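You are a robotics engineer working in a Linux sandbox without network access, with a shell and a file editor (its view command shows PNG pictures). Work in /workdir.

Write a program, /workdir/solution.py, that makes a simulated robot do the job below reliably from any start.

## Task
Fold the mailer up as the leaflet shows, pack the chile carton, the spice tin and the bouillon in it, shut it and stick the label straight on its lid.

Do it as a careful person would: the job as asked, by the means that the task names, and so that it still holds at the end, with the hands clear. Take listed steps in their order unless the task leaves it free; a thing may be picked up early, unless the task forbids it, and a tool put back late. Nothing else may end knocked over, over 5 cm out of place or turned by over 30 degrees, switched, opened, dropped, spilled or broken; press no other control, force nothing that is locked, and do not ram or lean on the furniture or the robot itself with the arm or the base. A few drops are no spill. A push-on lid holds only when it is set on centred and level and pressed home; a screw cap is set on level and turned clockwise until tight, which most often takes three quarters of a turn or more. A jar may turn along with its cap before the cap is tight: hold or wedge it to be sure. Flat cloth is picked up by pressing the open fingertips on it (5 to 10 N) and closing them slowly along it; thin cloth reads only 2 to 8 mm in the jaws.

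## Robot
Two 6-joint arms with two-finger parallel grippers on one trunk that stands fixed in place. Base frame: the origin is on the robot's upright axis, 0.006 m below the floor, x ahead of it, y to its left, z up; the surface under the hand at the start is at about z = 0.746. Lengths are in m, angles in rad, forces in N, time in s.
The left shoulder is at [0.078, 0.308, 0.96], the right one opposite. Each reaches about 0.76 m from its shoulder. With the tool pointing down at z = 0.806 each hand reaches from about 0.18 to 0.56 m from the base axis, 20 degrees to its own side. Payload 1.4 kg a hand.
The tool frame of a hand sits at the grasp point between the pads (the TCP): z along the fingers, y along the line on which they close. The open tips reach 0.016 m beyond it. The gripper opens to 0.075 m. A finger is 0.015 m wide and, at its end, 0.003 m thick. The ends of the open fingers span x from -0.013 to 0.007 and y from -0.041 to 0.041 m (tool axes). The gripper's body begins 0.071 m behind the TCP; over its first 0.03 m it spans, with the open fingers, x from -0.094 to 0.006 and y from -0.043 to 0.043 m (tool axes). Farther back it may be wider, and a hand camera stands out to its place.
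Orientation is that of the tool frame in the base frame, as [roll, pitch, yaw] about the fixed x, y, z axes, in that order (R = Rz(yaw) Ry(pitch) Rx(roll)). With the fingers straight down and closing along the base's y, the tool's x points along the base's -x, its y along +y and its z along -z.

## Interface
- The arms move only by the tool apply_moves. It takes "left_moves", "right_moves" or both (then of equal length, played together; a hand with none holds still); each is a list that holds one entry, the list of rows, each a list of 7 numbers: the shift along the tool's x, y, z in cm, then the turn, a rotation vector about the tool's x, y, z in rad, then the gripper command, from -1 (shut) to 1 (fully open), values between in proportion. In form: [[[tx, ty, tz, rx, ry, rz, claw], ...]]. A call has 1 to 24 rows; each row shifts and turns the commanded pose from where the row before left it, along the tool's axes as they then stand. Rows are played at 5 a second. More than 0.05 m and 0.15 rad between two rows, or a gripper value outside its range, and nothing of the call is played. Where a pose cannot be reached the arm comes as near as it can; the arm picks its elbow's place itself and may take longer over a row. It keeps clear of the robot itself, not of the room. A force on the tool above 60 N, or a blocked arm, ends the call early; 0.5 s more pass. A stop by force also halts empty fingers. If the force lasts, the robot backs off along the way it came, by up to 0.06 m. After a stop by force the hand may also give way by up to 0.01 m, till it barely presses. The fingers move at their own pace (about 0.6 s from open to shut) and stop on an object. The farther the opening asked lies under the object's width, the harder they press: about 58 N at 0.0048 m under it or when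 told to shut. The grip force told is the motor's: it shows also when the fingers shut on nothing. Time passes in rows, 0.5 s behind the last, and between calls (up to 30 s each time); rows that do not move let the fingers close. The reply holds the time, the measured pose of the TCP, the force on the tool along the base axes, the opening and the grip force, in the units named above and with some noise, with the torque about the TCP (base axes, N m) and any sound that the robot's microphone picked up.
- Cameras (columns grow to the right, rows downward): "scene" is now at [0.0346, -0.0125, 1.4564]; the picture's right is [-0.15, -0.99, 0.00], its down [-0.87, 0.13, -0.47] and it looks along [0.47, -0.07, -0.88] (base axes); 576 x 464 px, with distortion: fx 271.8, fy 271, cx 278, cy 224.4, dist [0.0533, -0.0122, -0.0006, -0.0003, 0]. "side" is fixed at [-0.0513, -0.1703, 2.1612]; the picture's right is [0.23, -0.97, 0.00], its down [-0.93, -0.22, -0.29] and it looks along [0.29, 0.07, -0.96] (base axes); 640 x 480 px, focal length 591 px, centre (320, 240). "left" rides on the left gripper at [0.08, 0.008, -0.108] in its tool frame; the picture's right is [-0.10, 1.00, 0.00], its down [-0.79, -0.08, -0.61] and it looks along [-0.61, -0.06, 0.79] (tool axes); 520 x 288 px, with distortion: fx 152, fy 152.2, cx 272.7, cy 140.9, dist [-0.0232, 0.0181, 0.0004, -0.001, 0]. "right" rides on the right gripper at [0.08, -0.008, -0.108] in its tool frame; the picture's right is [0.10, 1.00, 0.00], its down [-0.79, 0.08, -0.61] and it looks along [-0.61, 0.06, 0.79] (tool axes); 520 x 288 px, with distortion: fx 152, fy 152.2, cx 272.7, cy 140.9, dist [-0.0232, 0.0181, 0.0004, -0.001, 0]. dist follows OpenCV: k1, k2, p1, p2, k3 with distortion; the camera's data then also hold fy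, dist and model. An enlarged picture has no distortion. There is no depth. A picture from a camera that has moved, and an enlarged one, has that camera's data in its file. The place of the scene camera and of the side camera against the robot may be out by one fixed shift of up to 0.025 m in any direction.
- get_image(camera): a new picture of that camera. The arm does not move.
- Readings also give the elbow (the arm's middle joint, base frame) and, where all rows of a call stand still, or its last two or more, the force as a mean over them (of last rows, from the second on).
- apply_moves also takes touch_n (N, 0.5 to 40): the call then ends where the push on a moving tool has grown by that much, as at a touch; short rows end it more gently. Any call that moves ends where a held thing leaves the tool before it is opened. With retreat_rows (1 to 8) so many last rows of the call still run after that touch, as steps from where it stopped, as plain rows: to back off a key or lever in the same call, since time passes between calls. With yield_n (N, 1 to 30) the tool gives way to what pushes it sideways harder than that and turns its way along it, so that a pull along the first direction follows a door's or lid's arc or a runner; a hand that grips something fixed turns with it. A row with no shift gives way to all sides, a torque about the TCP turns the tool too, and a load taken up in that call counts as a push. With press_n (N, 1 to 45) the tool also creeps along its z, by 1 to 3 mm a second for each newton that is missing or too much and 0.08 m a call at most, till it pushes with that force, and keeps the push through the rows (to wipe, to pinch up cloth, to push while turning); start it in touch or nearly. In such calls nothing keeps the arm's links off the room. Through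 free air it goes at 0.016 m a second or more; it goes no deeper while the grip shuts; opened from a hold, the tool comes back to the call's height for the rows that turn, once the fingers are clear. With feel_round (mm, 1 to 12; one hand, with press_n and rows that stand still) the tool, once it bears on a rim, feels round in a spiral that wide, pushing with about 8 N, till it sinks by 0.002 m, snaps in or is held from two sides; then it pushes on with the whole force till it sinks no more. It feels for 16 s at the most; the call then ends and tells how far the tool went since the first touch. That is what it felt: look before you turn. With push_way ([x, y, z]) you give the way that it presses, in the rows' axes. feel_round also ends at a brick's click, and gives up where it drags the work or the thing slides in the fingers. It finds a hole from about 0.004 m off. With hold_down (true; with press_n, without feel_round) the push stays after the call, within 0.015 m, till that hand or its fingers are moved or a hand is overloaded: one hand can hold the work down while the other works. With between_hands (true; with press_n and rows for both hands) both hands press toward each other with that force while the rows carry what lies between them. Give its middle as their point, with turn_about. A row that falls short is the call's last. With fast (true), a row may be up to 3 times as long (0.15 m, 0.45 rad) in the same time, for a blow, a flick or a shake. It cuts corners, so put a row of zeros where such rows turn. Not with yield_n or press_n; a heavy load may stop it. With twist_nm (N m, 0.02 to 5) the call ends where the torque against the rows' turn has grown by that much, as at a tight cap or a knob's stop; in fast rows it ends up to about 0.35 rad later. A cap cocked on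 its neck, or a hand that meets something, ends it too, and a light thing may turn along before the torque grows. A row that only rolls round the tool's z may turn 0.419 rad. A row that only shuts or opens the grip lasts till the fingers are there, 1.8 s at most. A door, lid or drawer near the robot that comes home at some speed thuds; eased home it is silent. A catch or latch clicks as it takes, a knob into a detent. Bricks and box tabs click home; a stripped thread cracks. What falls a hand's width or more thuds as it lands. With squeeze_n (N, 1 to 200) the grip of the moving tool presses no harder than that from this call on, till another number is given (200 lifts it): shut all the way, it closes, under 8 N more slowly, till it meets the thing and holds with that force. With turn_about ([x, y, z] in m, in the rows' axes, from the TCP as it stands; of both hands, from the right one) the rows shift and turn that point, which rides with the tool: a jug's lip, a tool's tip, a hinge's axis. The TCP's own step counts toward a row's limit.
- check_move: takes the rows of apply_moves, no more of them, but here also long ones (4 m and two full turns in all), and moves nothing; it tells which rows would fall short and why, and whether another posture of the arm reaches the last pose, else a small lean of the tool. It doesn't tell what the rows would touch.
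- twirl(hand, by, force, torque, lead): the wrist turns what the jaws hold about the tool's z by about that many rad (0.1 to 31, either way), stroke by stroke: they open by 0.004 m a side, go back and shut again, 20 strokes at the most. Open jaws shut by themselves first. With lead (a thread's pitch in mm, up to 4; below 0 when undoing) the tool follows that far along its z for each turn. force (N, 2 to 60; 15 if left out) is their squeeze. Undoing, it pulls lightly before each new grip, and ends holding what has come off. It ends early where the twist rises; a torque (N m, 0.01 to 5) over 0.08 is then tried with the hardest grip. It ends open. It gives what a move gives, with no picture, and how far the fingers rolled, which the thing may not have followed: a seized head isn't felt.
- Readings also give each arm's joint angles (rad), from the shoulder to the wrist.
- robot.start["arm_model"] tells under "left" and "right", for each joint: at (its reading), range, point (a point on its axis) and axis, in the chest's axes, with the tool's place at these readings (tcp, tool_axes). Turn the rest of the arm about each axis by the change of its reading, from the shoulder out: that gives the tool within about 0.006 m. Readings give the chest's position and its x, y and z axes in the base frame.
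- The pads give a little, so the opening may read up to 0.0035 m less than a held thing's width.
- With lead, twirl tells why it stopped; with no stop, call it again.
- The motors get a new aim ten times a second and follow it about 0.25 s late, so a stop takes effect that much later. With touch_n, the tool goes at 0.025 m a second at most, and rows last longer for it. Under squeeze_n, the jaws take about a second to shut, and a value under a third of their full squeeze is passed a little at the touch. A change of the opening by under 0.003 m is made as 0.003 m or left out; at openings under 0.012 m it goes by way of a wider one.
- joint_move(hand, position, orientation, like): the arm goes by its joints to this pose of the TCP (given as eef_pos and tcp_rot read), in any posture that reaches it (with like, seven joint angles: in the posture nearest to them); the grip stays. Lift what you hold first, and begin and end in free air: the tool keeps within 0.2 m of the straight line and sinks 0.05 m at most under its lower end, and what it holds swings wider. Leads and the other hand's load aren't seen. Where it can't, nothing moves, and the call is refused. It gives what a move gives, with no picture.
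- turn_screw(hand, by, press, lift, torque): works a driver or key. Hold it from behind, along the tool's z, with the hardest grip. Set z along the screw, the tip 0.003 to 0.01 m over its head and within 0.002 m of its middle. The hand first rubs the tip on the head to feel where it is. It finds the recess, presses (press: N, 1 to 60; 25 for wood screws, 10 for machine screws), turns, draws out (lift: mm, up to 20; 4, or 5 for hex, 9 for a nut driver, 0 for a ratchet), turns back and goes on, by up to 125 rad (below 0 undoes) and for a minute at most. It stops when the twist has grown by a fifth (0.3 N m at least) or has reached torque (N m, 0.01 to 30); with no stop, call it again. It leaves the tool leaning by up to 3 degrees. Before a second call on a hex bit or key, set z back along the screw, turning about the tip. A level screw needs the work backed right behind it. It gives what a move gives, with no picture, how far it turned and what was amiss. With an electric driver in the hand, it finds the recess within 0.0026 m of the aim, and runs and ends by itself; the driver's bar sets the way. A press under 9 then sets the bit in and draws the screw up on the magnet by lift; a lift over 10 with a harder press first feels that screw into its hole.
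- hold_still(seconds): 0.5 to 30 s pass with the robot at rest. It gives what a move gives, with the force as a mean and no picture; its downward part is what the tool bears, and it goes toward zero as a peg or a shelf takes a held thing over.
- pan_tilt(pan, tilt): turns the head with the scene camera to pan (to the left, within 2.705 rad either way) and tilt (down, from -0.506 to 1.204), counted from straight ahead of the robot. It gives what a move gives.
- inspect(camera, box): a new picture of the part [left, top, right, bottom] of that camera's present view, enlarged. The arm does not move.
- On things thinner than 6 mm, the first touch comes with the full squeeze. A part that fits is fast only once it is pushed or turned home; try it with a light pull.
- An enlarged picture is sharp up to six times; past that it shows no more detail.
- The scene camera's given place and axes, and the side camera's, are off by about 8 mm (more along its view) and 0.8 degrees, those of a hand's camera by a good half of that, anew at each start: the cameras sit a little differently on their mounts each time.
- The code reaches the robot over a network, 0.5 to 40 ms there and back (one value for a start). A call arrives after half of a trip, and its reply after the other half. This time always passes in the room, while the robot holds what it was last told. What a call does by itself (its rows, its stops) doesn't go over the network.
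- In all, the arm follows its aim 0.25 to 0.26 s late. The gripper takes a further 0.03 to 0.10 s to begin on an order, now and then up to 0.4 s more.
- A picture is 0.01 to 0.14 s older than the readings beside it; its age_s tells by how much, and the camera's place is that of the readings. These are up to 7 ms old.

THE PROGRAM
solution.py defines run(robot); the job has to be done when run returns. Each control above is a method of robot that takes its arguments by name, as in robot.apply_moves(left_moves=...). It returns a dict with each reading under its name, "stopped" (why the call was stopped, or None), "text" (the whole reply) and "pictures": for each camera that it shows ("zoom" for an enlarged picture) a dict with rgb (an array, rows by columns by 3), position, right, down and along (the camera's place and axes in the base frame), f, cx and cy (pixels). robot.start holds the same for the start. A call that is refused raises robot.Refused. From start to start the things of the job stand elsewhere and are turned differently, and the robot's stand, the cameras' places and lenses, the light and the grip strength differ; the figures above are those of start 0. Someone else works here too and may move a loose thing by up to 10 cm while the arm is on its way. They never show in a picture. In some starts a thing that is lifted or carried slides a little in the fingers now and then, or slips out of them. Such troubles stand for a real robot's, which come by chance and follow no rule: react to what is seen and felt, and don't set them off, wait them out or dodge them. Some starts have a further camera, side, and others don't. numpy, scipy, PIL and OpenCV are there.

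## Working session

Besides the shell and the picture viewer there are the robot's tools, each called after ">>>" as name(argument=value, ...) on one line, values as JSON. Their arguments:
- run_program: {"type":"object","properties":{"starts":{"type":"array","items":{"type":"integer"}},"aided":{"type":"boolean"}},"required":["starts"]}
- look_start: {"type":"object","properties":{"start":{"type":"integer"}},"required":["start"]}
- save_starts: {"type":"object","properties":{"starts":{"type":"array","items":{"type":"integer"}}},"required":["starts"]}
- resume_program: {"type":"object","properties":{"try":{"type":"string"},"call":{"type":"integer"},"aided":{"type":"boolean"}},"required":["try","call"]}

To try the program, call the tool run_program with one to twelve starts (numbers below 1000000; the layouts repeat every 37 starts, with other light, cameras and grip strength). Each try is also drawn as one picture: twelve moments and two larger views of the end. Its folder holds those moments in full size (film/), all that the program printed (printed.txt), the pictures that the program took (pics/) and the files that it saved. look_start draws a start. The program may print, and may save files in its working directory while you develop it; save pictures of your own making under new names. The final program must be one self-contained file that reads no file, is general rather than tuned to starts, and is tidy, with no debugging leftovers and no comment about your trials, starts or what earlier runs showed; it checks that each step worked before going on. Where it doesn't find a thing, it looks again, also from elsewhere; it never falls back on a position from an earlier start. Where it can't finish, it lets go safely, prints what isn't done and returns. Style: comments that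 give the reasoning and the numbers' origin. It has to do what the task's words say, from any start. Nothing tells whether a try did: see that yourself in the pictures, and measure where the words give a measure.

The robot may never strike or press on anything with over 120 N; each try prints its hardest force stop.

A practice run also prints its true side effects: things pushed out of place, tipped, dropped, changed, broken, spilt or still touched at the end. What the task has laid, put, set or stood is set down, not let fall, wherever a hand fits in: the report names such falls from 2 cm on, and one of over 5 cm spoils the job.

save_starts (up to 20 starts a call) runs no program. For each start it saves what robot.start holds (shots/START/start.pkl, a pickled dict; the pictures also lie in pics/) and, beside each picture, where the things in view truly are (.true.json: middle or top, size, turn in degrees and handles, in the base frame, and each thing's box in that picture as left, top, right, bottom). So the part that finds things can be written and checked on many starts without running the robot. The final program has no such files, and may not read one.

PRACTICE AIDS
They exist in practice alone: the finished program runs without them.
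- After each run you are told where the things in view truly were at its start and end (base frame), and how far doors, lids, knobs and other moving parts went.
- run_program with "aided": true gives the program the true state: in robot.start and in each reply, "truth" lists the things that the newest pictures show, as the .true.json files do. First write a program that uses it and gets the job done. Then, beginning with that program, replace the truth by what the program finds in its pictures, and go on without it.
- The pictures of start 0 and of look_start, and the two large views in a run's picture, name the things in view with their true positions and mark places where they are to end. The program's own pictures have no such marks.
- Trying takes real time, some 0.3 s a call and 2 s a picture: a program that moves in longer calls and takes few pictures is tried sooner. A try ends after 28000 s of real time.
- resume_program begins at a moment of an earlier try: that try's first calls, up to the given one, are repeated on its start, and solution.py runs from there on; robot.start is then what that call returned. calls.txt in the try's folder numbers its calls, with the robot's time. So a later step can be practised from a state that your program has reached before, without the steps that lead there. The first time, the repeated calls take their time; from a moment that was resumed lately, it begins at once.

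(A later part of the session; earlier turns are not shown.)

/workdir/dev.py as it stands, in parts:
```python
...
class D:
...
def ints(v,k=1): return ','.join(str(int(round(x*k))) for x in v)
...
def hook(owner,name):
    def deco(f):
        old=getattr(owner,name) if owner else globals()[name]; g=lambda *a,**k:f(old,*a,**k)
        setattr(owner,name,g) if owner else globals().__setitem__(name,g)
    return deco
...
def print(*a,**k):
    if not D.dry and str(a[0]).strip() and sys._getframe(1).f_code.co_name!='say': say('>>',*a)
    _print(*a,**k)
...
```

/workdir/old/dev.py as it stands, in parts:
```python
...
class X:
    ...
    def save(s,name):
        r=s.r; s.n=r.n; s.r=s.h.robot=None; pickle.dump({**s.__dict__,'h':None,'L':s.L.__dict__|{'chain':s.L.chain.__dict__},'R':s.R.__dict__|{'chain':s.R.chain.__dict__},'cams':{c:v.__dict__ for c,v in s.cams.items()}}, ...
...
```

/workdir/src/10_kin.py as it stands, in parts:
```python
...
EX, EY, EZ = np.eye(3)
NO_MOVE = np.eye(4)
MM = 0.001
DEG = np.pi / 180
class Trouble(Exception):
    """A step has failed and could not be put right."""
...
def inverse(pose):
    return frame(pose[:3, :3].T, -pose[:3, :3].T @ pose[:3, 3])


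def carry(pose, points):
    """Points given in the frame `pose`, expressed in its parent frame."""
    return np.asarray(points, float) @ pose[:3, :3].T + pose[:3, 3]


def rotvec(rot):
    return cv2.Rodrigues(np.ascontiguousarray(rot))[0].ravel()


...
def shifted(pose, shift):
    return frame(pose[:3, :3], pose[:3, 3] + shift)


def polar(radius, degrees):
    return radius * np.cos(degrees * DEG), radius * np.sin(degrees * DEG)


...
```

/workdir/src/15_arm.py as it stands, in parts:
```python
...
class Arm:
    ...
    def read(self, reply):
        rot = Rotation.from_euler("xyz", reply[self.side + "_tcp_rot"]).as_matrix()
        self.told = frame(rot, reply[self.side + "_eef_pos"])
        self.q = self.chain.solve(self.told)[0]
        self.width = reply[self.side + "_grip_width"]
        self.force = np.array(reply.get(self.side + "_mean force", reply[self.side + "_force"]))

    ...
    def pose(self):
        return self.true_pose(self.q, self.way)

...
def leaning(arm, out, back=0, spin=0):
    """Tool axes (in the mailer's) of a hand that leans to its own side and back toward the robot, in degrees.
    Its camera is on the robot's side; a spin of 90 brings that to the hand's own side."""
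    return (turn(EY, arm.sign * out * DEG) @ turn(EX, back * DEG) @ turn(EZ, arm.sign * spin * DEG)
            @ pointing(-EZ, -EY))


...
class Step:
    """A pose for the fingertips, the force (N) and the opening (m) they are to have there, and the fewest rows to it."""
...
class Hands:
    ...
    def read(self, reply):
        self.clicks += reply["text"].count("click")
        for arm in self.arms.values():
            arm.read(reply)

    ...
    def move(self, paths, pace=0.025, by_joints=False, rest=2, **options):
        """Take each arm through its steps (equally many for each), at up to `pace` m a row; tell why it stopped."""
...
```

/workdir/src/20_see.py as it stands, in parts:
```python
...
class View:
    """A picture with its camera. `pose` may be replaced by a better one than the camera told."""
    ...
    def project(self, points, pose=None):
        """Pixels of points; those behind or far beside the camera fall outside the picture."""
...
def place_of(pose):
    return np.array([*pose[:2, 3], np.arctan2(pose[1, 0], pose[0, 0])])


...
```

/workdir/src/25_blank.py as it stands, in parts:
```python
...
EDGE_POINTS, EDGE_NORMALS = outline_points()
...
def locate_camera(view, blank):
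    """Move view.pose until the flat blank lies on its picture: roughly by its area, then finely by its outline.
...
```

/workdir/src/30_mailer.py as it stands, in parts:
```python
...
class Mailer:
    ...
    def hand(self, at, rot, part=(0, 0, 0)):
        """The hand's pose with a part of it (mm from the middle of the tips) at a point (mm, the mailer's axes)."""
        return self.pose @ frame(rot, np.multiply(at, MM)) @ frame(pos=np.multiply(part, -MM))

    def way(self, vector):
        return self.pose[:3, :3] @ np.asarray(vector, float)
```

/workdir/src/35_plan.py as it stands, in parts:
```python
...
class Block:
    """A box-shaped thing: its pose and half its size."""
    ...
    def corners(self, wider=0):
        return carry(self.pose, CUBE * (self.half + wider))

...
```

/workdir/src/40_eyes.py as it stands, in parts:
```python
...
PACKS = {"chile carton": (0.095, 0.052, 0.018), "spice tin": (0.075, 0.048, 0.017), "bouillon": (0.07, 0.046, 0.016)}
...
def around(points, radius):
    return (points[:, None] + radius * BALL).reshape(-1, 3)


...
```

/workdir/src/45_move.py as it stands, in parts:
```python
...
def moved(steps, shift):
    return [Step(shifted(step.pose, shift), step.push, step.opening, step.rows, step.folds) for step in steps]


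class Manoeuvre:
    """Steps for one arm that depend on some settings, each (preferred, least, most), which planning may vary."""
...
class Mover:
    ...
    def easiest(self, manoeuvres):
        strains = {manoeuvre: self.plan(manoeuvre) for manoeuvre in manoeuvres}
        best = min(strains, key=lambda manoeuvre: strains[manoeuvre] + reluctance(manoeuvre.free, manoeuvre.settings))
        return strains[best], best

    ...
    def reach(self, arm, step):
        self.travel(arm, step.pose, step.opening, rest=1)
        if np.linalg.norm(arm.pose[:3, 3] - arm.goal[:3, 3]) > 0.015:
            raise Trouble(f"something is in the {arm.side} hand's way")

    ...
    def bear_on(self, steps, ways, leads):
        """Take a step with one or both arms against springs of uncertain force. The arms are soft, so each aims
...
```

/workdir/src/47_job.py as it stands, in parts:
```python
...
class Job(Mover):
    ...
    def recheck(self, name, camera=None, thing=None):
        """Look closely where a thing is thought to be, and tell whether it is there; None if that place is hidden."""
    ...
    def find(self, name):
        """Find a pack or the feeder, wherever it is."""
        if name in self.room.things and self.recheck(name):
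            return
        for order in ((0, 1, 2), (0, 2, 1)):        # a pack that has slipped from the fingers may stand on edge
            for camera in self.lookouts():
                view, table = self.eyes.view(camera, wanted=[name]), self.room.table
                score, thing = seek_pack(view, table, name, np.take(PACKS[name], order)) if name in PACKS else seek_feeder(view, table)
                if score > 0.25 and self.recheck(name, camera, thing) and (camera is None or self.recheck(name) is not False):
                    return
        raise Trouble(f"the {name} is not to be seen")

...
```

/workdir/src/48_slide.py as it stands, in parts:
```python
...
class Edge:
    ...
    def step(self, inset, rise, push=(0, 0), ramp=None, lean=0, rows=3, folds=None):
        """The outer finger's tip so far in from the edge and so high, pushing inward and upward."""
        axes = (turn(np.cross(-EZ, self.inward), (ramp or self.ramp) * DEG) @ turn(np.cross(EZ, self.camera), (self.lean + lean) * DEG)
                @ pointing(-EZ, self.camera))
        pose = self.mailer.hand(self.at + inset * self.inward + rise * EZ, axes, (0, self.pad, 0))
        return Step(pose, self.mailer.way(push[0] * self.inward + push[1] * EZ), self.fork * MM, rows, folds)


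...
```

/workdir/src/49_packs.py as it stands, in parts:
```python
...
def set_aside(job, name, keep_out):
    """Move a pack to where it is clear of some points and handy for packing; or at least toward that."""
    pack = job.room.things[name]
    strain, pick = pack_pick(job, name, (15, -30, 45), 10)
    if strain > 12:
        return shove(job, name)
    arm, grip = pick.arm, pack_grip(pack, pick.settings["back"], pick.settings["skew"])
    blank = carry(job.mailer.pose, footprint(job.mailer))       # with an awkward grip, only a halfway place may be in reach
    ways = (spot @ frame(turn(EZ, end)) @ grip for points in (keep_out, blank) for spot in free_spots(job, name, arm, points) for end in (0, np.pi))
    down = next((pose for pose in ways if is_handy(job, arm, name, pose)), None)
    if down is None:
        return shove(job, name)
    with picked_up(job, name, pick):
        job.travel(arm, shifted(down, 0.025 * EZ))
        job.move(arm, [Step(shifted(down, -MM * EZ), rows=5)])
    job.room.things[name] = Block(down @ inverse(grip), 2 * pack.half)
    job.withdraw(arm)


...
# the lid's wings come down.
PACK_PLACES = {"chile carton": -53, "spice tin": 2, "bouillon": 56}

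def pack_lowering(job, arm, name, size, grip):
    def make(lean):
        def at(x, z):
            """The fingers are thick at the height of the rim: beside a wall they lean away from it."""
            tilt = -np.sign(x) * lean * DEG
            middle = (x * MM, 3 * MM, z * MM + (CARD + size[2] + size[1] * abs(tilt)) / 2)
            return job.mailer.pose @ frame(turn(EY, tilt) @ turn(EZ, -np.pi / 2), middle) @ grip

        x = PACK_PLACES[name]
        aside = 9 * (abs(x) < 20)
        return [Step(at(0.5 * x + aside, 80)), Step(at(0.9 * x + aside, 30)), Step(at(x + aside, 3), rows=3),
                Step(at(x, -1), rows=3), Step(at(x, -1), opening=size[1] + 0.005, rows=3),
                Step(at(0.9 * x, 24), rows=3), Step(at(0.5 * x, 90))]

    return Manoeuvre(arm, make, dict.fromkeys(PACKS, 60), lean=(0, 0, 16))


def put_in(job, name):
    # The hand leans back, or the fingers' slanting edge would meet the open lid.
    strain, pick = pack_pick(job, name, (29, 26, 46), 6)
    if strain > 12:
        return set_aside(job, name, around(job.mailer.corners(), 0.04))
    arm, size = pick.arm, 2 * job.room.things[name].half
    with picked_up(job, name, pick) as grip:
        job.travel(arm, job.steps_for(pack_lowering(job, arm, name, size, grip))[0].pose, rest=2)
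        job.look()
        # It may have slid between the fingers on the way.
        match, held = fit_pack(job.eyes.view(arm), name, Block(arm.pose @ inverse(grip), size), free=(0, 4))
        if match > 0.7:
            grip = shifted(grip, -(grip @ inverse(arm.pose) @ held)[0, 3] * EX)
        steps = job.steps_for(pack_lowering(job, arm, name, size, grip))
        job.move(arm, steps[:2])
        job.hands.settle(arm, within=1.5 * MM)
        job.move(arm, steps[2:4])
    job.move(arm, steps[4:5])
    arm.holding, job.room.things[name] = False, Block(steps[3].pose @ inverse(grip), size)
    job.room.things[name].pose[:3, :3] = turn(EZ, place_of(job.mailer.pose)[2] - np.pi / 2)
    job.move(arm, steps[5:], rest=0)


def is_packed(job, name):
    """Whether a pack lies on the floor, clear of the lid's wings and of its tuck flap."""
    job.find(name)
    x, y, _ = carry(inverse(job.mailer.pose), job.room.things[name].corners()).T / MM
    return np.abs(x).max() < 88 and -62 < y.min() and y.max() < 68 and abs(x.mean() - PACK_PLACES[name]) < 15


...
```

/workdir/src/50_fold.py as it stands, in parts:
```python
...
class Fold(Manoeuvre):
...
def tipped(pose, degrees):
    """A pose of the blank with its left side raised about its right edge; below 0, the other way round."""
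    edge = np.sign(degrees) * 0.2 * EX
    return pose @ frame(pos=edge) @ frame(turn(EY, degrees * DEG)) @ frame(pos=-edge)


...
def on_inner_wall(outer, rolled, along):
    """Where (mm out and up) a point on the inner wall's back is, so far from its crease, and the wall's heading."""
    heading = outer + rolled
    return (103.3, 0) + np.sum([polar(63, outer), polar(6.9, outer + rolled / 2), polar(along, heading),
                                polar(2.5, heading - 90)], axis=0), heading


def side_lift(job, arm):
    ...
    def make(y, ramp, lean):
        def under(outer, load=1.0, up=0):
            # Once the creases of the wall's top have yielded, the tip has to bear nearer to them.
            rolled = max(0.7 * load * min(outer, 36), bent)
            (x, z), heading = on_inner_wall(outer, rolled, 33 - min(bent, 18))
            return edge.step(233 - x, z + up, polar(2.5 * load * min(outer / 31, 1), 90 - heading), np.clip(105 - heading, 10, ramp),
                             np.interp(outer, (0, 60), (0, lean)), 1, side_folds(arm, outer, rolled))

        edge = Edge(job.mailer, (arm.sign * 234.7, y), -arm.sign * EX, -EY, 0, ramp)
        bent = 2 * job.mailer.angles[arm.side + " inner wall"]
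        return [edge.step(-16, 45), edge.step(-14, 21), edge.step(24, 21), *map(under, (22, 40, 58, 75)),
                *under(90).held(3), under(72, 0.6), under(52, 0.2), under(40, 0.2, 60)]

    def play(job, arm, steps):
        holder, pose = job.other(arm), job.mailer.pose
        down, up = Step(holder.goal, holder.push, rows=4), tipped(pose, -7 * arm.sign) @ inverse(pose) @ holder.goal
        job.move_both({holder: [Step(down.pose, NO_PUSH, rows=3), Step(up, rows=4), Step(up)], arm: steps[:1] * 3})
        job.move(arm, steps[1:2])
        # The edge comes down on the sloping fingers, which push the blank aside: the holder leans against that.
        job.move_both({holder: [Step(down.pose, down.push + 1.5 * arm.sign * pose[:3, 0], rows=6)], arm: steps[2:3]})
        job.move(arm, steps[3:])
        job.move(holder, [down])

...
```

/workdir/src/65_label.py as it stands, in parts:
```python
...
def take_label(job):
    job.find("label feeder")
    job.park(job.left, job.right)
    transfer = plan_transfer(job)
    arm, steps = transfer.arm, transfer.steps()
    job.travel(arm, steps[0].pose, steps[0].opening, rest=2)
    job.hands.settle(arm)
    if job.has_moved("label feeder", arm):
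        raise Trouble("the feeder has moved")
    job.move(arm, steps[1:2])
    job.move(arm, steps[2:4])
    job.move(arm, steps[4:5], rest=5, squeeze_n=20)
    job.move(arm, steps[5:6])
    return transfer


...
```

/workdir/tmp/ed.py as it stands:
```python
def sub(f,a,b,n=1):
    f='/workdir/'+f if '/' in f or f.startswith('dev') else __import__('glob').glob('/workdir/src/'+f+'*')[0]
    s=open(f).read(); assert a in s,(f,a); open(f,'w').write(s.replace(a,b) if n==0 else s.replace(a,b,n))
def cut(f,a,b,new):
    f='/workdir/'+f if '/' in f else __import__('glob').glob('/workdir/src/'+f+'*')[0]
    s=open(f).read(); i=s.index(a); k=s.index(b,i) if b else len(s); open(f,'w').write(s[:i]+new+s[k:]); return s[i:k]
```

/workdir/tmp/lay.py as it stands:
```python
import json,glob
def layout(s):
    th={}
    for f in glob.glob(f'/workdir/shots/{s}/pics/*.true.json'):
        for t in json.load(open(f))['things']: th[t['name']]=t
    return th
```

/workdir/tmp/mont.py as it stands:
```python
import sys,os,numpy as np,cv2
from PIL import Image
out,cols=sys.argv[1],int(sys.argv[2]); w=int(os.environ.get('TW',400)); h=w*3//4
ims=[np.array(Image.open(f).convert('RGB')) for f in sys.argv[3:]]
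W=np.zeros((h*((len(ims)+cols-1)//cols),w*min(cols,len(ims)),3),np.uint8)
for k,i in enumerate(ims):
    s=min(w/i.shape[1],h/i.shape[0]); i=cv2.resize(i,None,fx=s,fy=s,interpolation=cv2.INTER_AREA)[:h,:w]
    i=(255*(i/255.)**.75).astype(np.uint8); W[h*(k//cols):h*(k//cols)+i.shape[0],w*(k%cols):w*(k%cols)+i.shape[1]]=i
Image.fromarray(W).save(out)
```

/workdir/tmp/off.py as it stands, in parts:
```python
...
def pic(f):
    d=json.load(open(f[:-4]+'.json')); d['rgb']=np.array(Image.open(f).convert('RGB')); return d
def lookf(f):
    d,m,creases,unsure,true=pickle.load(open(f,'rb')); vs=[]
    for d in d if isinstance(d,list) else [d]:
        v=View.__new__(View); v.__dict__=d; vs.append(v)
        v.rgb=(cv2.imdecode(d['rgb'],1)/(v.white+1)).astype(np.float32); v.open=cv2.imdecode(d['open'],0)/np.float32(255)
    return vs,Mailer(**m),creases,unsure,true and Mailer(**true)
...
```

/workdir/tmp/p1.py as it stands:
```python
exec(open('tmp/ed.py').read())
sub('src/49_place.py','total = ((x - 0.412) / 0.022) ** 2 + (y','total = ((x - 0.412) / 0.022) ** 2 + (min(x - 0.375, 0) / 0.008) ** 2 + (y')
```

```bash
cd /workdir && cat > tmp/e1.py <<'EOF'
exec(open('tmp/ed.py').read())
cut('50','            # Once the creases of the wall\'s top have yielded','            return edge.step(233','''            # At first the wall's edge lies on the sloping finger, where it may stick: so the finger goes the edge's way.
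            rolled = bent + 0.7 * load * min(outer, 36)
            end, heading = on_inner_wall(outer, rolled, 61)
            x, z = end - polar(30, max(heading, 90 - ramp))
''')
sub('50','''[edge.step(-16, 45), edge.step(-14, 21), edge.step(24, 21), *map(under''','''[edge.step(-16, 45), edge.step(-14, 18), under(0, 0, 42), *map(under''')
sub('50','edge.step(233 - x, z + up','edge.step(234.7 - x, z + up')
sub('50','''        down, up = Step(holder.goal, holder.push, rows=4), tipped(pose, -7 * arm.sign) @ inverse(pose) @ holder.goal
''','''        outward, down = arm.sign * pose[:3, 0], Step(holder.goal, holder.push, rows=4)
        up = shifted(tipped(pose, -10 * arm.sign) @ inverse(pose) @ down.pose, 8 * MM * outward)      # the edge rises straight
''')
sub('50','''        job.move(arm, steps[1:2])
        # The edge''','''        job.move(arm, steps[1:2], pace=0.013)
        # The edge''')
sub('50','down.push + 1.5 * arm.sign * pose[:3, 0], rows=6','down.push + 1.5 * outward, rows=7')

P='src/49_packs.py'
sub(P,'{"chile carton": -53, "spice tin": 2, "bouillon": 56}','{"chile carton": -53, "spice tin": -1, "bouillon": 55}')
cut(P,'        return [Step(at(0.5 * x + aside, 80))','    return Manoeuvre(arm, make, dict.fromkeys(PACKS','''        return [Step(at(0.5 * x + aside, 80)), Step(at(x + aside, 32)), Step(at(x + aside, 4), rows=3), Step(at(x, 3), rows=2),
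                Step(at(x, -1), rows=2), Step(at(x, -1), opening=size[1] + 0.005, rows=3),
                Step(at(0.9 * x, 24), rows=3), Step(at(0.5 * x, 90))]

''')
sub(P,'''def put_in(job, name):
''','''def across(job, arm):
    return {arm: job.mailer.pose[:3, :1].T}


def draw_into_place(job, name):
    """With the shut fingers on its top, draw a pack that lies in the mailer to its place."""
    def draw(arm):
        def make(out, back, spin):
            def at(place, up, force=0):
                return Step(job.mailer.hand((*place, top + up), leaning(arm, out, back, spin)), -force * EZ, 0, 4)

            there = (PACK_PLACES[name], 3)
            return [at(there, 75), at(here, 10), at(here, 0, 3), at(there, 0, 3), at(there, 10), at(there, 75)]

        return Manoeuvre(arm, make, dict.fromkeys(PACKS, 30), out=(0, -25, 25), back=(29, 15, 46), spin=(0, -40, 40))

    pack = job.room.things[name]
    *here, top = carry(inverse(job.mailer.pose), pack.pose[:3, 3] + pack.half[2] * EZ) / MM
    drawing = job.easiest(draw(arm) for arm in (job.left, job.right))[1]
    arm, steps = drawing.arm, drawing.steps()
    job.reach(arm, steps[0])
    job.move(arm, steps[1:3])
    job.bear_on({arm: steps[3]}, across(job, arm), {})
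    job.room.things[name] = Block(shifted(pack.pose, (steps[3].pose - steps[2].pose)[:3, 3]), 2 * pack.half)
    job.move(arm, steps[4:], rest=0)


def put_in(job, name):
''')
sub(P,'''    if strain > 12:
        return set_aside(job, name, around(job.mailer.corners(), 0.04))
''','''    if strain > 12:
        inside = np.all(np.abs(place_of(inverse(job.mailer.pose) @ job.room.things[name].pose)[:2]) < (0.1, 0.066))
        return draw_into_place(job, name) if inside else set_aside(job, name, around(job.mailer.corners(), 0.04))
''')
cut(P,'        job.move(arm, steps[2:4])\n','    arm.holding, job.room.things[name] = False','''        job.move(arm, steps[2:3], rest=0)
        job.bear_on({arm: steps[3]}, across(job, arm), leads := {})
        down, opened = moved(steps[4:6], leads[arm])
        job.move(arm, [down])
        if arm.pose[2, 3] > arm.goal[2, 3] + 0.013:
            raise Trouble(f"the {name} has come down on something")
    job.move(arm, [opened])
''')
sub(P,'Block(steps[3].pose @ inverse(grip), size)','Block(steps[4].pose @ inverse(grip), size)')
sub(P,'job.move(arm, steps[5:], rest=0)','job.move(arm, steps[6:], rest=0)')
sub(P,'np.abs(x).max() < 88','np.abs(x).max() < 89')
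sub('47','if name in self.room.things and self.recheck(name):\n            return','if name in self.room.things and any(self.recheck(name, camera) for camera in (None, self.right, self.left)):\n            return')
EOF
python3 tmp/e1.py; cat runs/083_start20/log.txt | cut -c1-150 | head -40; cat tmp/hdr.py; cat dry
```

```text
1 survey travel | MAI354,152,740/-115/0 CAR584,410,748/165/0 TIN330,445,747/135/0 BOU504,-155,747/3/0 LAB516,-300,814/-114/0 FEE546,-314,776/-114/0
leaflet 0.84 849,-254,852
leaflet 0.22 491,-268,852
8 recheck label feeder None True 0.99
9 seen 0.98 371,146,-116
>> While trying to measure the arms' errors: the right camera does not show the flat mailer clearly.
88 seen 0.98 371,146,-116
89 seen 0.98 371,146,-116
>> While trying to measure the arms' errors: the right camera does not show the flat mailer clearly.
168 seen 0.98 371,146,-116
169 seen 0.98 371,146,-116
>> While trying to measure the arms' errors: the right camera does not show the flat mailer clearly.
248 seen 0.98 371,146,-116
FAIL Trouble("could not measure the arms' errors") phases:2842 getting_ready:1491 insist:1411
import glob,os
os.chdir('/workdir'); os.environ['OMP_NUM_THREADS']=os.environ['OPENBLAS_NUM_THREADS']='1'
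exec(compile(''.join(open(f).read() for f in sorted(glob.glob('src/[0-9]*.py'))+['dev.py','devgeo.py','tmp/lay.py']),'<src>','exec'))
D.dry=True
LF={n:(T[0] if isinstance(T,tuple) else T) for n,T in (lambda L:L.items() if isinstance(L,dict) else enumerate(L))(pickle.load(open('tmp/leaflets.pkl','rb')))}
def _look(s,expected={}): s.mailer.angles|=expected
Job.look=_look; Job.find=lambda s,n:None; Job.recheck=lambda *a:where()!="lay_label"; Job.has_moved=lambda *a,**k:False
Eyes.view=lambda *a,**k:None
def fit_pack(v,n,b,free=0): return 1,b.pose
BOX={'front wall':87,'back wall':87}
for s in SIDES: BOX|={s+' front ear':90,s+' back ear':90,s+' outer wall':90,s+' wall top':90,s+' inner wall':90}
def fake(pos=(.42,0),yaw=-90,angles=None,n=None):
    j=D.job=Job(Rec(Fake(31))); j.room.slack=0; z=.74
    if n is not None:
        L=layout(n); z=L['mailer']['centre'][2]
        if pos is None: pos,yaw=L['mailer']['centre'][:2],L['mailer']['yaw']
        P=lambda k:frame(turn(EZ,L[k]['yaw']*DEG),L[k]['centre'])
        j.room.things={k:Block(P(k),PACKS[k]) for k in PACKS}|{'label feeder':Feeder(P('label')@inverse(LABEL_ON_FEEDER),FEEDER_SIZE),'leaflet':Block(LF[n]@LEAFLET_FACE@frame(pos=(0,.15,-.04)),(.43,.31,.1))}
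    j.mailer.pose=on_table(*pos,yaw*DEG,z); j.mailer.angles|=angles or {}; j.room.table=z-.0015
    j.hands.move({a:Step(j.rest_pose(a),opening=0) for a in (j.left,j.right)},by_joints=True); return j
def bare_table(j,arm):
    T=inverse(j.room.things['leaflet'].pose@inverse(LEAFLET_FACE@frame(pos=(0,.15,-.04)))); y=j.room.things['leaflet'].pose[1,3]
    return lambda P:bool(np.all((P[:,1]<y+.95)&(P[:,1]>y-.2)&(P[:,0]>.2)))

@hook(Hands,'read')
def _(old,s,r):
    old(s,r)
    for a in s.arms.values(): a.q=a.aim
#!/bin/bash
# ./dry "list of layouts" "[phases]" : offline dry run on two cores
python3 tmp/dry.py "list($1)[0::2]" "$2" > tmp/d0.txt 2>&1 & python3 tmp/dry.py "list($1)[1::2]" "$2" > tmp/d1.txt 2>&1; wait; cat tmp/d0.txt tmp/d1.txt | sort -n -s -k1,1 | cut -c1-${W:-250}
```

```bash
cd /workdir && cat src/25_blank.py; cat tmp/off.py; ls runs/083_start20/pics | grep png | sed -n 1,45p | tr '\n' ' '
```

```text
# ------------------------------------------------------------ the flat blank

# The mailer's frame: origin in the middle of its floor, x to the right, y toward the lid, z up. The card is 3 mm
# thick. This is the right half of its outline (mm), measured in enlarged pictures.
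CARD = 3 * MM
OUTLINE = np.array([
    (10.5, -129.4), (100, -129.4), (100, -127.4), (138, -124.8), (162.5, -111.8), (162.5, -73), (159, -70.5),
    (166, -68), (166, -63.7), (234.7, -60.5), (234.7, 60.5), (166, 63.7), (166, 68), (159, 70.5), (162.5, 73),
    (162.5, 111.8), (138, 124.8), (100, 127.4), (92, 129.5), (92, 133.7), (104, 136), (115.7, 143.2), (131, 161.3),
    (146, 187), (146, 234.4), (92, 253), (92, 259), (87, 259), (87, 296), (85.4, 304), (80.7, 310.7), (74, 315.3),
    (66, 316.9), (0, 316.9)]) * MM


def outline_points():
    """Points every 4 mm on the long edges of the blank's upper face, with their outward normals."""
    points, normals = [], []
    for a, b in zip(OUTLINE, OUTLINE[1:]):
        length = np.linalg.norm(b - a)
        if length < 11 * MM:
            continue
        dx, dy = (b - a) / length
        for x, y in a + np.outer(np.arange(4 * MM, length - 3 * MM, 4 * MM), (dx, dy)):
            if x > 0.23 and 0.018 < abs(y) < 0.052:     # the locking tabs stand out here
                continue
            points += [(x, y, CARD / 2), (-x, y, CARD / 2)]
            normals += [(dy, -dx, 0), (-dy, -dx, 0)]
    return np.array(points), np.array(normals)


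EDGE_POINTS, EDGE_NORMALS = outline_points()


def card_edges(view, points, normals, reach):
    """Seek the step from teal card to pale table across each outline point, within `reach` pixels.

    Gives which were found, their pixels and the search directions."""
    pixels = view.project(points)
    along = view.project(points + np.cross(normals, EZ) * MM) - pixels
    across = along[:, ::-1] * (-1, 1) / (np.linalg.norm(along, axis=1, keepdims=True) + 1e-12)
    across *= np.sign(np.sum((view.project(points + normals * MM) - pixels) * across, axis=1, keepdims=True))
    steps = np.arange(-reach - 3, reach + 3.1, 0.5)
    line = pixels[:, None] + steps[None, :, None] * across[:, None]
    red, green, _ = np.moveaxis(view.sample(line), -1, 0)
    teal = (green - red) / (green + red + 0.05)
    first = np.argmax(teal[:, :-12] - teal[:, 12:] + teal[:, 4:-8] - teal[:, 8:-4], axis=1)
    rows, last = np.arange(len(first)), first + 12
    # Green less red is linear in the light, so its half-way point is the edge however blurred the picture is.
    window = (green - red)[rows[:, None], first[:, None] + np.arange(13)]
    inside, outside = window[:, :2].mean(1, keepdims=True), window[:, -2:].mean(1, keepdims=True)
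    share = np.clip((window - outside) / (inside - outside + 1e-6), 0, 1)
    offset = steps[first] + (share.sum(1) - 0.5) / 2
    found = (view.shows(line[rows, first]) & view.shows(line[rows, last]) & (teal[rows, first] > 0.15)
             & (np.abs(teal[rows, last]) < 0.08) & (red[rows, last] > 1.5 * red[rows, first]))
    return found, pixels + offset[:, None] * across, across


def locate_camera(view, blank):
    """Move view.pose until the flat blank lies on its picture: roughly by its area, then finely by its outline.

    Gives the covariance of that pose (as for small_pose), or None if too little of the outline fits."""
    points, normals = carry(blank.pose, EDGE_POINTS), EDGE_NORMALS @ blank.pose[:3, :3].T
    guess, shapes = view.pose, [(carry(blank.pose, panel[3] + CARD / 2 * EZ), 1) for panel in PANELS.values()]
    pixel = np.repeat([view.pixel_size(blank.pose), 1 / view.focal[0]], 3)
    change = fit_pictures({view: view.coloured("mailer")}, lambda view, change, level: view.paint(shapes, level, guess @ small_pose(change)),
                          pixel, np.repeat([0.03, 0.06], 3), (24, 24, 12, 12, 6, 3))
    pull = np.array([8] * 3 + [3] * 3)       # a weak pull toward the guess, for views of a single edge
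    for reach in (8, 4, 3):
        found, pixels, across = card_edges(view, points, normals, reach)
        if found.sum() < 60:
            return None

        def misses(v):
            gaps = view.project(points[found], guess @ small_pose(v)) - pixels[found]
            return np.concatenate([np.sum(gaps * across[found], axis=1), pull * v])

        fit = least_squares(misses, change, loss="cauchy", f_scale=reach / 6, x_scale=0.01, max_nfev=25)
        change = fit.x
        view.pose = guess @ small_pose(change)
    if np.percentile(np.abs(fit.fun), 80) > 0.9:
        return None
    return np.linalg.inv(fit.jac.T @ fit.jac) * 0.6 ** 2      # neighbouring points err alike: count 0.6 px each


def finger_apex(views, near):
    """The pixel of the shut fingers' end: they are what stays dark in all of a hand's pictures."""
    left, top = int(near[0]) - 20, int(near[1]) - 14
    light = np.percentile([view.rgb[top:top + 34, left:left + 41, 1] for view in views], 80, axis=0)
    light = cv2.resize(light, None, fx=8, fy=8, interpolation=cv2.INTER_LINEAR)
    limit = (np.percentile(light[-40:], 10) + np.percentile(light[:40], 20)) / 2
    _, labels, stats, _ = cv2.connectedComponentsWithStats((light < limit).astype(np.uint8))
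    rows, columns = np.nonzero(labels == 1 + np.argmax(stats[1:, cv2.CC_STAT_AREA]))
    return np.array([left + (columns[rows < rows.min() + 16].mean() + 0.5) / 8, top + rows.min() / 8]) - 0.5


def fit_errors(shots, mailer, tips):
    """Find both arms' errors and the blank's pose from hand pictures of it.

    A shot is (arm, joint readings, ways, the camera's pose against the blank, its covariance);
    tips gives for each arm a point on the fingers and its ray in the camera."""
    arms = list(tips)
    slack = np.diag([0.0004] * 3 + [0.0025] * 3) ** 2       # what the error model leaves out
    weights = [np.linalg.cholesky(np.linalg.inv(shot[4] + slack)).T for shot in shots]
    torques = [shot[0].weight_torques(shot[1]) for shot in shots]

    def placed(x):
        return mailer @ small_pose([*(0.02 * x[-4:-1]), 0, 0, 0.05 * x[-1]])

    def misses(x):
        out = [x]
        for arm, errors in zip(arms, x[:-4].reshape(len(arms), -1) * ERROR_SIZES):
            arm.set_errors(errors)
            seen = carry(inverse(arm.mount @ small_pose(errors[MOUNT_ERROR])), tips[arm][0])
            out.append((seen - tips[arm][1] * seen[2])[:2] / 0.0003)
        blank = placed(x)
        for (arm, q, way, camera, _), weight, torque in zip(shots, weights, torques):
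            gap = inverse(blank @ camera) @ arm.true_pose(q, way, torque) @ arm.mount @ small_pose(arm.errors[MOUNT_ERROR])
            out.append(weight @ np.concatenate([gap[:3, 3], rotvec(gap[:3, :3])]))
        return np.concatenate(out)

    fit = least_squares(misses, np.zeros(len(arms) * len(ERROR_SIZES) + 4), method="lm", ftol=1e-4)
    left_over = np.linalg.norm(misses(fit.x)[-6 * len(shots):].reshape(-1, 6), axis=1)
    if left_over.max() > 7:     # far beyond chance: that picture was misread
        return fit_errors([shot for shot, miss in zip(shots, left_over) if miss < left_over.max()], mailer, tips)
    return placed(fit.x)


import glob,os,json
os.chdir('/workdir'); os.environ['OMP_NUM_THREADS']=os.environ['OPENBLAS_NUM_THREADS']='1'
exec(compile(''.join(open(f).read() for f in sorted(glob.glob('src/[0-9]*.py'))+['dev.py']),'<src>','exec'))
D.dry=True; D.keep=False
def ck(path):
    u=pickle.Unpickler(open('runs/'+path+'.pkl','rb')); u.persistent_load=lambda k:type('R',(),{'n':0})() if k=='robot' else globals()[k]
    D.job,n,D.M0,D.T0,D.truth=u.load(); return D.job
def pic(f):
    d=json.load(open(f[:-4]+'.json')); d['rgb']=np.array(Image.open(f).convert('RGB')); return d
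def lookf(f):
    d,m,creases,unsure,true=pickle.load(open(f,'rb')); vs=[]
    for d in d if isinstance(d,list) else [d]:
        v=View.__new__(View); v.__dict__=d; vs.append(v)
        v.rgb=(cv2.imdecode(d['rgb'],1)/(v.white+1)).astype(np.float32); v.open=cv2.imdecode(d['open'],0)/np.float32(255)
    return vs,Mailer(**m),creases,unsure,true and Mailer(**true)
def over(v,*masks):
    im=np.uint8(np.clip(v.rgb*210*(0.6+0.4*v.open[...,None]),0,255)).copy()
    for m,c in zip(masks,((255,0,0),(255,255,0),(0,0,255))): cv2.drawContours(im,cv2.findContours(np.uint8(m>.5),cv2.RETR_LIST,cv2.CHAIN_APPROX_NONE)[0],-1,c,1)
    return im
000_left.png 000_right.png 000_scene.png 000_side.png 004_scene.png 005_scene.png 006_right.png 007_scene.png 008_zoom.png 009_zoom.png 010_left.png 012_left.png 014_left.png 017_left.png 019_left.png 021_left.png 024_left.png 026_left.png 028_left.png 031_left.png 033_left.png 035_left.png 038_left.png 040_left.png 043_left.png 045_left.png 048_left.png 052_left.png 055_left.png 057_right.png 060_right.png 062_right.png 065_right.png 067_right.png 070_right.png 072_right.png 074_right.png 077_right.png 079_right.png 081_right.png 084_right.png 086_right.png 089_right.png 091_right.png 094_right.png 
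```

```bash
cd /workdir && grep -n "draw_into_place\|under(0, 0, 42)" src/*.py | head; python3 tmp/mont.py tmp/m.png 4 $(ls runs/083_start20/pics/0[5-9]*_right.png | head -16)
```

```text
src/49_packs.py:152:def draw_into_place(job, name):
src/49_packs.py:180:        return draw_into_place(job, name) if inside else set_aside(job, name, around(job.mailer.corners(), 0.04))
src/50_fold.py:326:        return [edge.step(-16, 45), edge.step(-14, 18), under(0, 0, 42), *map(under, (22, 40, 58, 75)),
```

View /workdir/tmp/m.png

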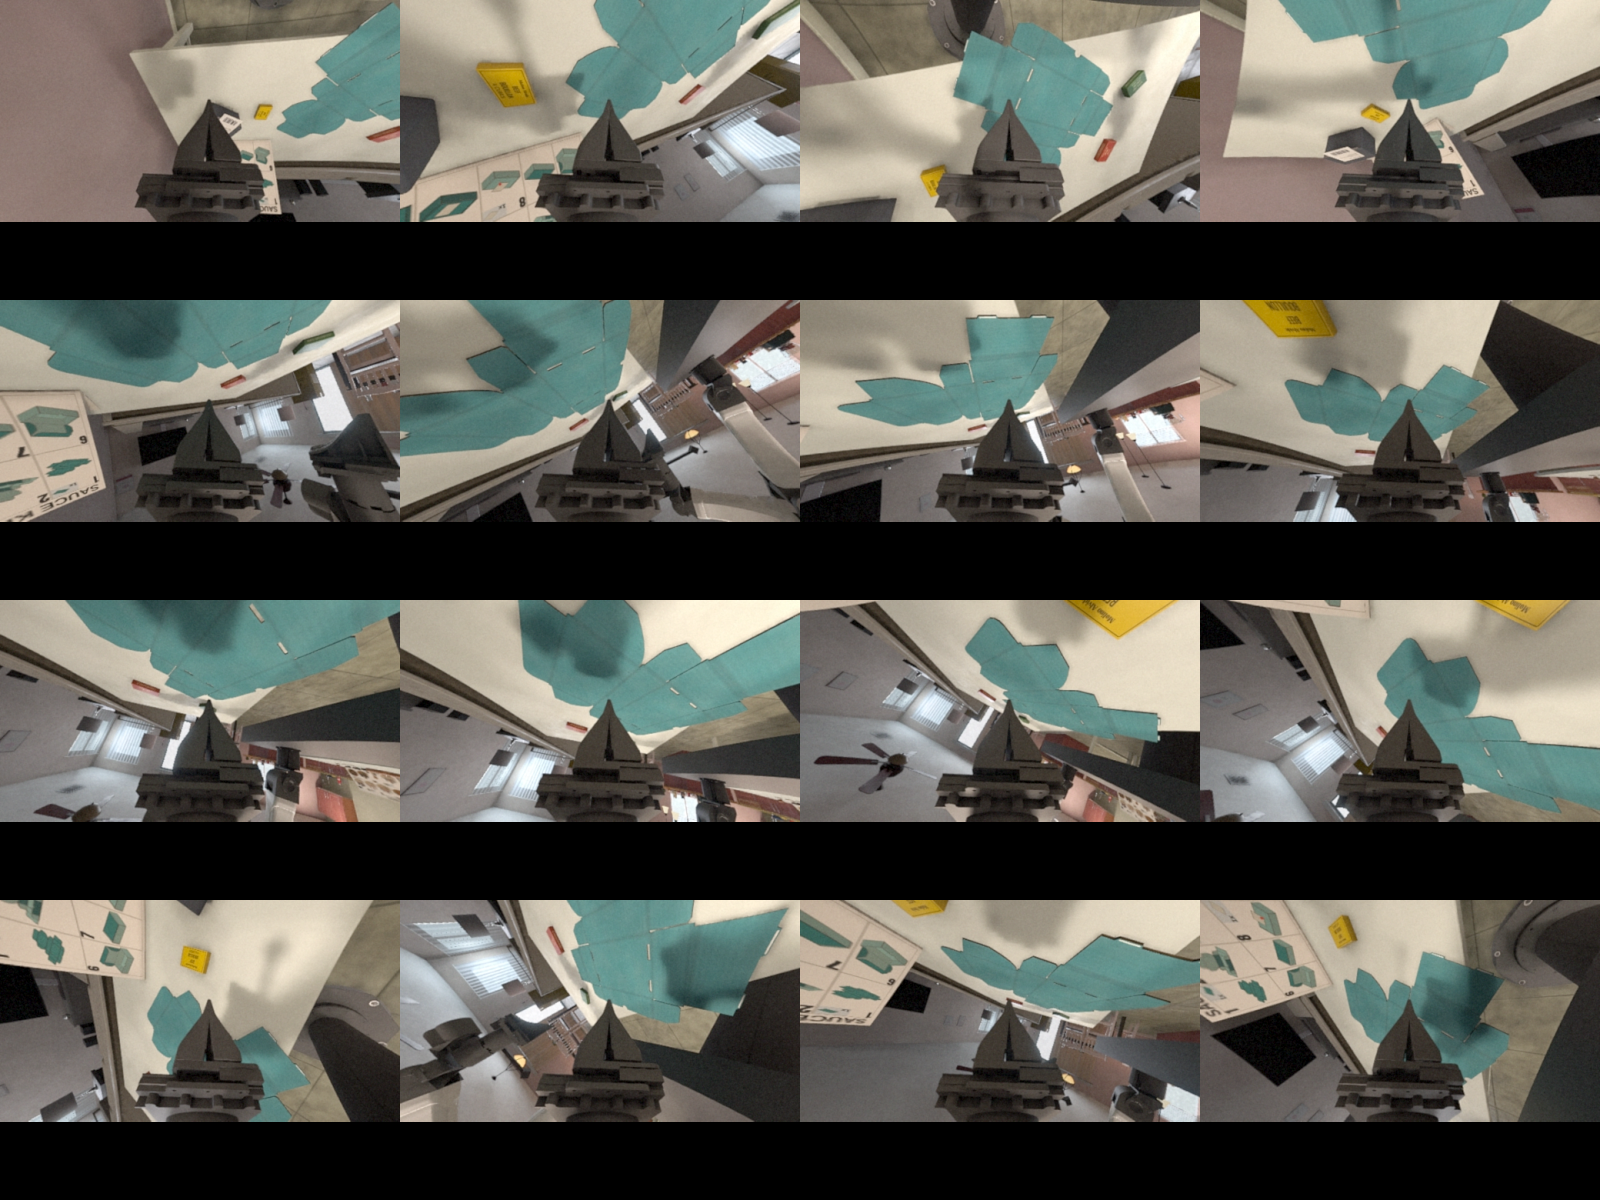

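```bash
cd /workdir && sed -n 1,75p src/20_see.py; sed -n 1,60p src/40_eyes.py; ls runs/083_start20/*.pkl; grep -h "calibrated on" runs/08[0-3]_*/log.txt | awk '{print $3}' | tr '\n' ' '
```

```text
# ------------------------------------------------------------------ pictures

# Hue and its spread (degrees) and the usual saturation of the coloured things.
COLOURS = {"mailer": (184, 34, 0.53), "chile carton": (4, 22, 0.62), "spice tin": (108, 34, 0.4), "bouillon": (46, 18, 0.75)}


class View:
    """A picture with its camera. `pose` may be replaced by a better one than the camera told."""

    def __init__(self, picture, white=None):
        # The brightest tenth of a picture is the pale table top: scaling that to 1 takes out exposure and colour cast.
        colours = picture["rgb"][::3, ::3].reshape(-1, 3).astype(float)
        self.white = np.median(colours[colours.sum(1) >= np.percentile(colours.sum(1), 90)], axis=0) if white is None else white
        self.rgb = (picture["rgb"] / (self.white + 1)).astype(np.float32)
        axes = np.column_stack([picture[key] for key in ("right", "down", "along")])
        self.told = frame(Rotation.from_matrix(axes).as_matrix(), picture["position"])
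        self.pose = self.told
        self.focal = np.array([picture["f"], picture.get("fy", picture["f"])])
        self.centre = np.array([picture["cx"], picture["cy"]]) - 0.5     # pixel centres lie at halves
        self.dist = np.array(picture.get("dist", np.zeros(5)), float)
        self.size = np.array(self.rgb.shape[1::-1])
        self.open = np.ones(self.rgb.shape[:2], np.float32)      # 0 where something is in the way

    def project(self, points, pose=None):
        """Pixels of points; those behind or far beside the camera fall outside the picture."""
        local = carry(inverse(self.pose if pose is None else pose), points)
        depth = np.maximum(local[..., 2], 0.45 * np.hypot(local[..., 0], local[..., 1]) + 1e-9)
        x, y = local[..., 0] / depth, local[..., 1] / depth
        k1, k2, p1, p2, k3 = self.dist
        r2 = x * x + y * y
        gain = 1 + r2 * (k1 + r2 * (k2 + r2 * k3))
        bent = [x * gain + 2 * p1 * x * y + p2 * (r2 + 2 * x * x), y * gain + p1 * (r2 + 2 * y * y) + 2 * p2 * x * y]
        return np.stack(bent, -1) * self.focal + self.centre

    def ray(self, pixel):
        """A pixel's direction in the camera's axes, scaled to a depth of one."""
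        flat = ((pixel - self.centre) / self.focal).reshape(1, 1, 2)
        return np.append(cv2.undistortPoints(flat, np.eye(3), self.dist), 1)

    def pixel_size(self, pose):
        return np.linalg.norm(self.pose[:3, 3] - pose[:3, 3]) / self.focal[0]

    def shows(self, pixels, border=1):
        return np.all((pixels >= border) & (pixels <= self.size - 1 - border), axis=-1)

    def sample(self, pixels, image=None):
        """Bilinear values at a rows x columns x 2 array of pixels."""
        pixels = np.clip(pixels, -9, 9999).astype(np.float32)
        return cv2.remap(self.rgb if image is None else image, pixels[..., 0], pixels[..., 1], cv2.INTER_LINEAR)

    def coloured(self, name):
        """About how much of each pixel has a thing's colour."""
        hue, spread, usual = COLOURS[name]
        hues, saturation, light = cv2.split(cv2.cvtColor(cv2.GaussianBlur(self.rgb, None, 0.6), cv2.COLOR_RGB2HSV))
        saturation *= light / (light + 0.04)        # in the dark it is only noise
        return np.clip((saturation / usual - 0.24) / 0.34, 0, 1) * (np.abs(wrap(hues - hue, 360)) < spread)

    def shrunk(self, image, level):
        return cv2.resize(image, tuple(self.size // level), interpolation=cv2.INTER_AREA)

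    def paint(self, shapes, level=1, pose=None):
        """A picture, so many times smaller, of convex shapes: each (points, value), the later over the earlier."""
        size = self.size // level * min(2 * level, 6)
        pixels = (self.project(np.vstack([points for points, _ in shapes]), pose) + 0.5) * size / self.size - 0.5
        corners, first, image = np.int32(16 * pixels), 0, np.zeros(size[::-1], np.uint8)
        for points, value in shapes:
            cv2.fillConvexPoly(image, cv2.convexHull(corners[first:first + len(points)]), 255 * value, shift=4)
            first += len(points)
        return self.shrunk(image, level) * np.float32(1 / 255)


def soft(image, by=1):
    return cv2.GaussianBlur(image.astype(np.float32), None, by)


# ------------------------------------------------------------ finding things

PACKS = {"chile carton": (0.095, 0.052, 0.018), "spice tin": (0.075, 0.048, 0.017), "bouillon": (0.07, 0.046, 0.016)}
# The label is 70 x 100 mm. It lies on the dark feeder, and its front 24 mm stick out over the peeling edge.
FEEDER_SIZE = (0.12, 0.118, 0.075)
LABEL_ON_FEEDER = frame(pos=(0, -0.033, 0.0375))
LABEL_CORNERS = grid_mm((-35, 35), (-50, 50))
# The leaflet is an A3 board that leans back by 30 degrees, with two rows of five teal drawings.
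LEAFLET_FACE = frame(turn(EX, 60 * DEG))
# The middle and half the extent (x, y, turn) of all the places where a thing may be.
ANYWHERE = (0.48, 0, 0), (0.36, 0.7, np.pi)
FACING_THE_ROBOT = (0.48, 0, -90 * DEG), (0.36, 0.7, 75 * DEG)

BALL = np.array([unit(way) for way in grid_mm(*[(-1, 0, 1)] * 3) if way.any()])


class Feeder(Block):
    def label(self):
        return Block(self.pose @ LABEL_ON_FEEDER, (0.07, 0.1, 0))

    def distance(self, points):
        return np.minimum(super().distance(points), self.label().distance(points) - 5 * MM)


def around(points, radius):
    return (points[:, None] + radius * BALL).reshape(-1, 3)


def allowing(view, mask):
    """A mask as a mark's picture: what is hidden may or may not fit."""
    return soft(view.open * mask + (1 - view.open) * 0.45)


def paleness(view):
    return np.clip((view.rgb.min(-1) - 0.3) / 0.2, 0, 1)


def seek_leaflet(view, table):
    columns = np.arange(-160, 161, 80)
    drawings = carry(LEAFLET_FACE, grid_mm([*(columns - 14), *(columns + 14)], (55, 75, 182, 202)))
    paper = carry(LEAFLET_FACE, grid_mm(range(-200, 201, 40), (14, 148, 255)))
    red, green, _ = cv2.split(soft(view.rgb))
    greener = cv2.morphologyEx((green - red) / (green + red + 0.1), cv2.MORPH_TOPHAT, np.ones((31, 31)))
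    marks = [(drawings, allowing(view, greener > 0.04)), (paper, allowing(view, paleness(view) * (greener < 0.04)))]
    score, foot = best_place(view, marks, table, (0.7, -0.3, -90 * DEG), (0.3, 0.5, 45 * DEG), (0.015, 0.015, 5 * DEG))
    return score, Block(foot @ LEAFLET_FACE @ frame(pos=(0, 0.15, -0.04)), (0.43, 0.31, 0.1))


def seek_feeder(view, table):
    """A pale patch with dark on three sides, and the pale table beyond that."""
    pale, dark = allowing(view, paleness(view)), allowing(view, (1 - paleness(view)) * (1 - view.coloured("mailer")))
    marks = [(grid_mm((-26, 0, 26), (-8, 16, 40)), pale), (grid_mm((-40, 0, 40), (62, 78)), dark),
             *((grid_mm((x,), (-5, 25, 55)), dark) for x in (-47, 47)), (grid_mm((-125, 125), (-40, 10, 60), (-40,)), pale)]
    score, pose = best_place(view, [(carry(LABEL_ON_FEEDER, points), picture) for points, picture in marks],
                             table + FEEDER_SIZE[2] / 2, *FACING_THE_ROBOT, (0.012, 0.012, 15 * DEG))
    return score, Feeder(pose, FEEDER_SIZE)


def seek_pack(view, table, name, size):
    half, colour = np.divide(size, 2), filled(view.coloured(name), 5)
runs/083_start20/lags.pkl
runs/083_start20/look009.pkl
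runs/083_start20/look088.pkl
runs/083_start20/look089.pkl
runs/083_start20/look168.pkl
runs/083_start20/look169.pkl
runs/083_start20/look248.pkl
36 35 34 35 33 35 31 35 29 36 36 35 36 35 31 35 31 34 36 36 36 36 35 31 31 36 35 36 34 36 28 36 36 28 36 
```

```bash
cd /workdir && cat > tmp/c20.py <<'EOF'
exec(open('tmp/off.py').read())
vs,m,*_=lookf('runs/083_start20/look089.pkl')
print(m.pose[:3,3])
@hook(None,'card_edges')
def _(old,*a): r=old(*a); D.ce=r; return r
@hook(None,'least_squares')
def _(old,*a,**k): D.fit=old(*a,**k); return D.fit
corr=NO_MOVE; ims=[]
for f in sorted(glob.glob('runs/083_start20/pics/*_right.png'))[2:20]:
    v=View(pic(f)); v.pose=v.told@corr
    s=locate_camera(v,m); c=inverse(v.told)@v.pose
    if s is not None: corr=c
    print(f[-13:],s is not None,D.ce[0].sum(),np.percentile(np.abs(D.fit.fun),[50,80]).round(2),ints(c[:3,3],1000),ints(rotvec(c[:3,:3])/DEG))
    im=cv2.resize(np.uint8(np.clip(v.rgb*220,0,255)),None,fx=2,fy=2)
    for p in v.project(carry(m.pose,EDGE_POINTS)): cv2.circle(im,tuple(np.int32(2*p+1)),1,(255,0,0),-1)
    ims.append(im)
Image.fromarray(np.vstack([np.hstack(ims[i:i+2]) for i in (2,12)])).save('tmp/m.png')
EOF
python3 tmp/c20.py
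```

```text
[0.3707 0.1455 0.742 ]
057_right.png False 74 [0.83 2.73] 5,3,144 -3,9,2
060_right.png True 197 [0.11 0.2 ] -1,-6,3 -6,1,1
062_right.png True 195 [0.11 0.21] -2,-11,6 -5,3,2
065_right.png True 176 [0.11 0.21] 6,0,-3 -2,2,6
067_right.png False 51 [0.11 0.21] 6,0,-3 -2,2,6
070_right.png False 104 [0.41 2.5 ] 27,-68,159 -13,-2,-4
072_right.png False 168 [0.43 2.57] 4,-36,20 -9,-2,1
074_right.png False 33 [0.43 2.57] 6,0,-3 -2,2,6
077_right.png False 47 [0.43 2.57] 6,0,-3 -2,2,6
079_right.png False 25 [0.43 2.57] 6,0,-3 -2,2,6
081_right.png False 55 [0.43 2.57] 6,0,-3 -2,2,6
084_right.png False 17 [0.43 2.57] 6,0,-3 -2,2,6
086_right.png False 27 [0.43 2.57] 6,0,-3 -2,2,6
089_right.png False 49 [0.43 2.57] 6,0,-3 -2,2,6
091_right.png False 212 [0.63 1.34] 92,-7,-11 -6,-11,-4
094_right.png True 220 [0.12 0.25] 18,-6,3 -4,-4,4
096_right.png True 255 [0.13 0.22] 3,-13,7 -6,-3,-2
098_right.png True 244 [0.15 0.27] -4,-7,10 -5,-2,-3
```

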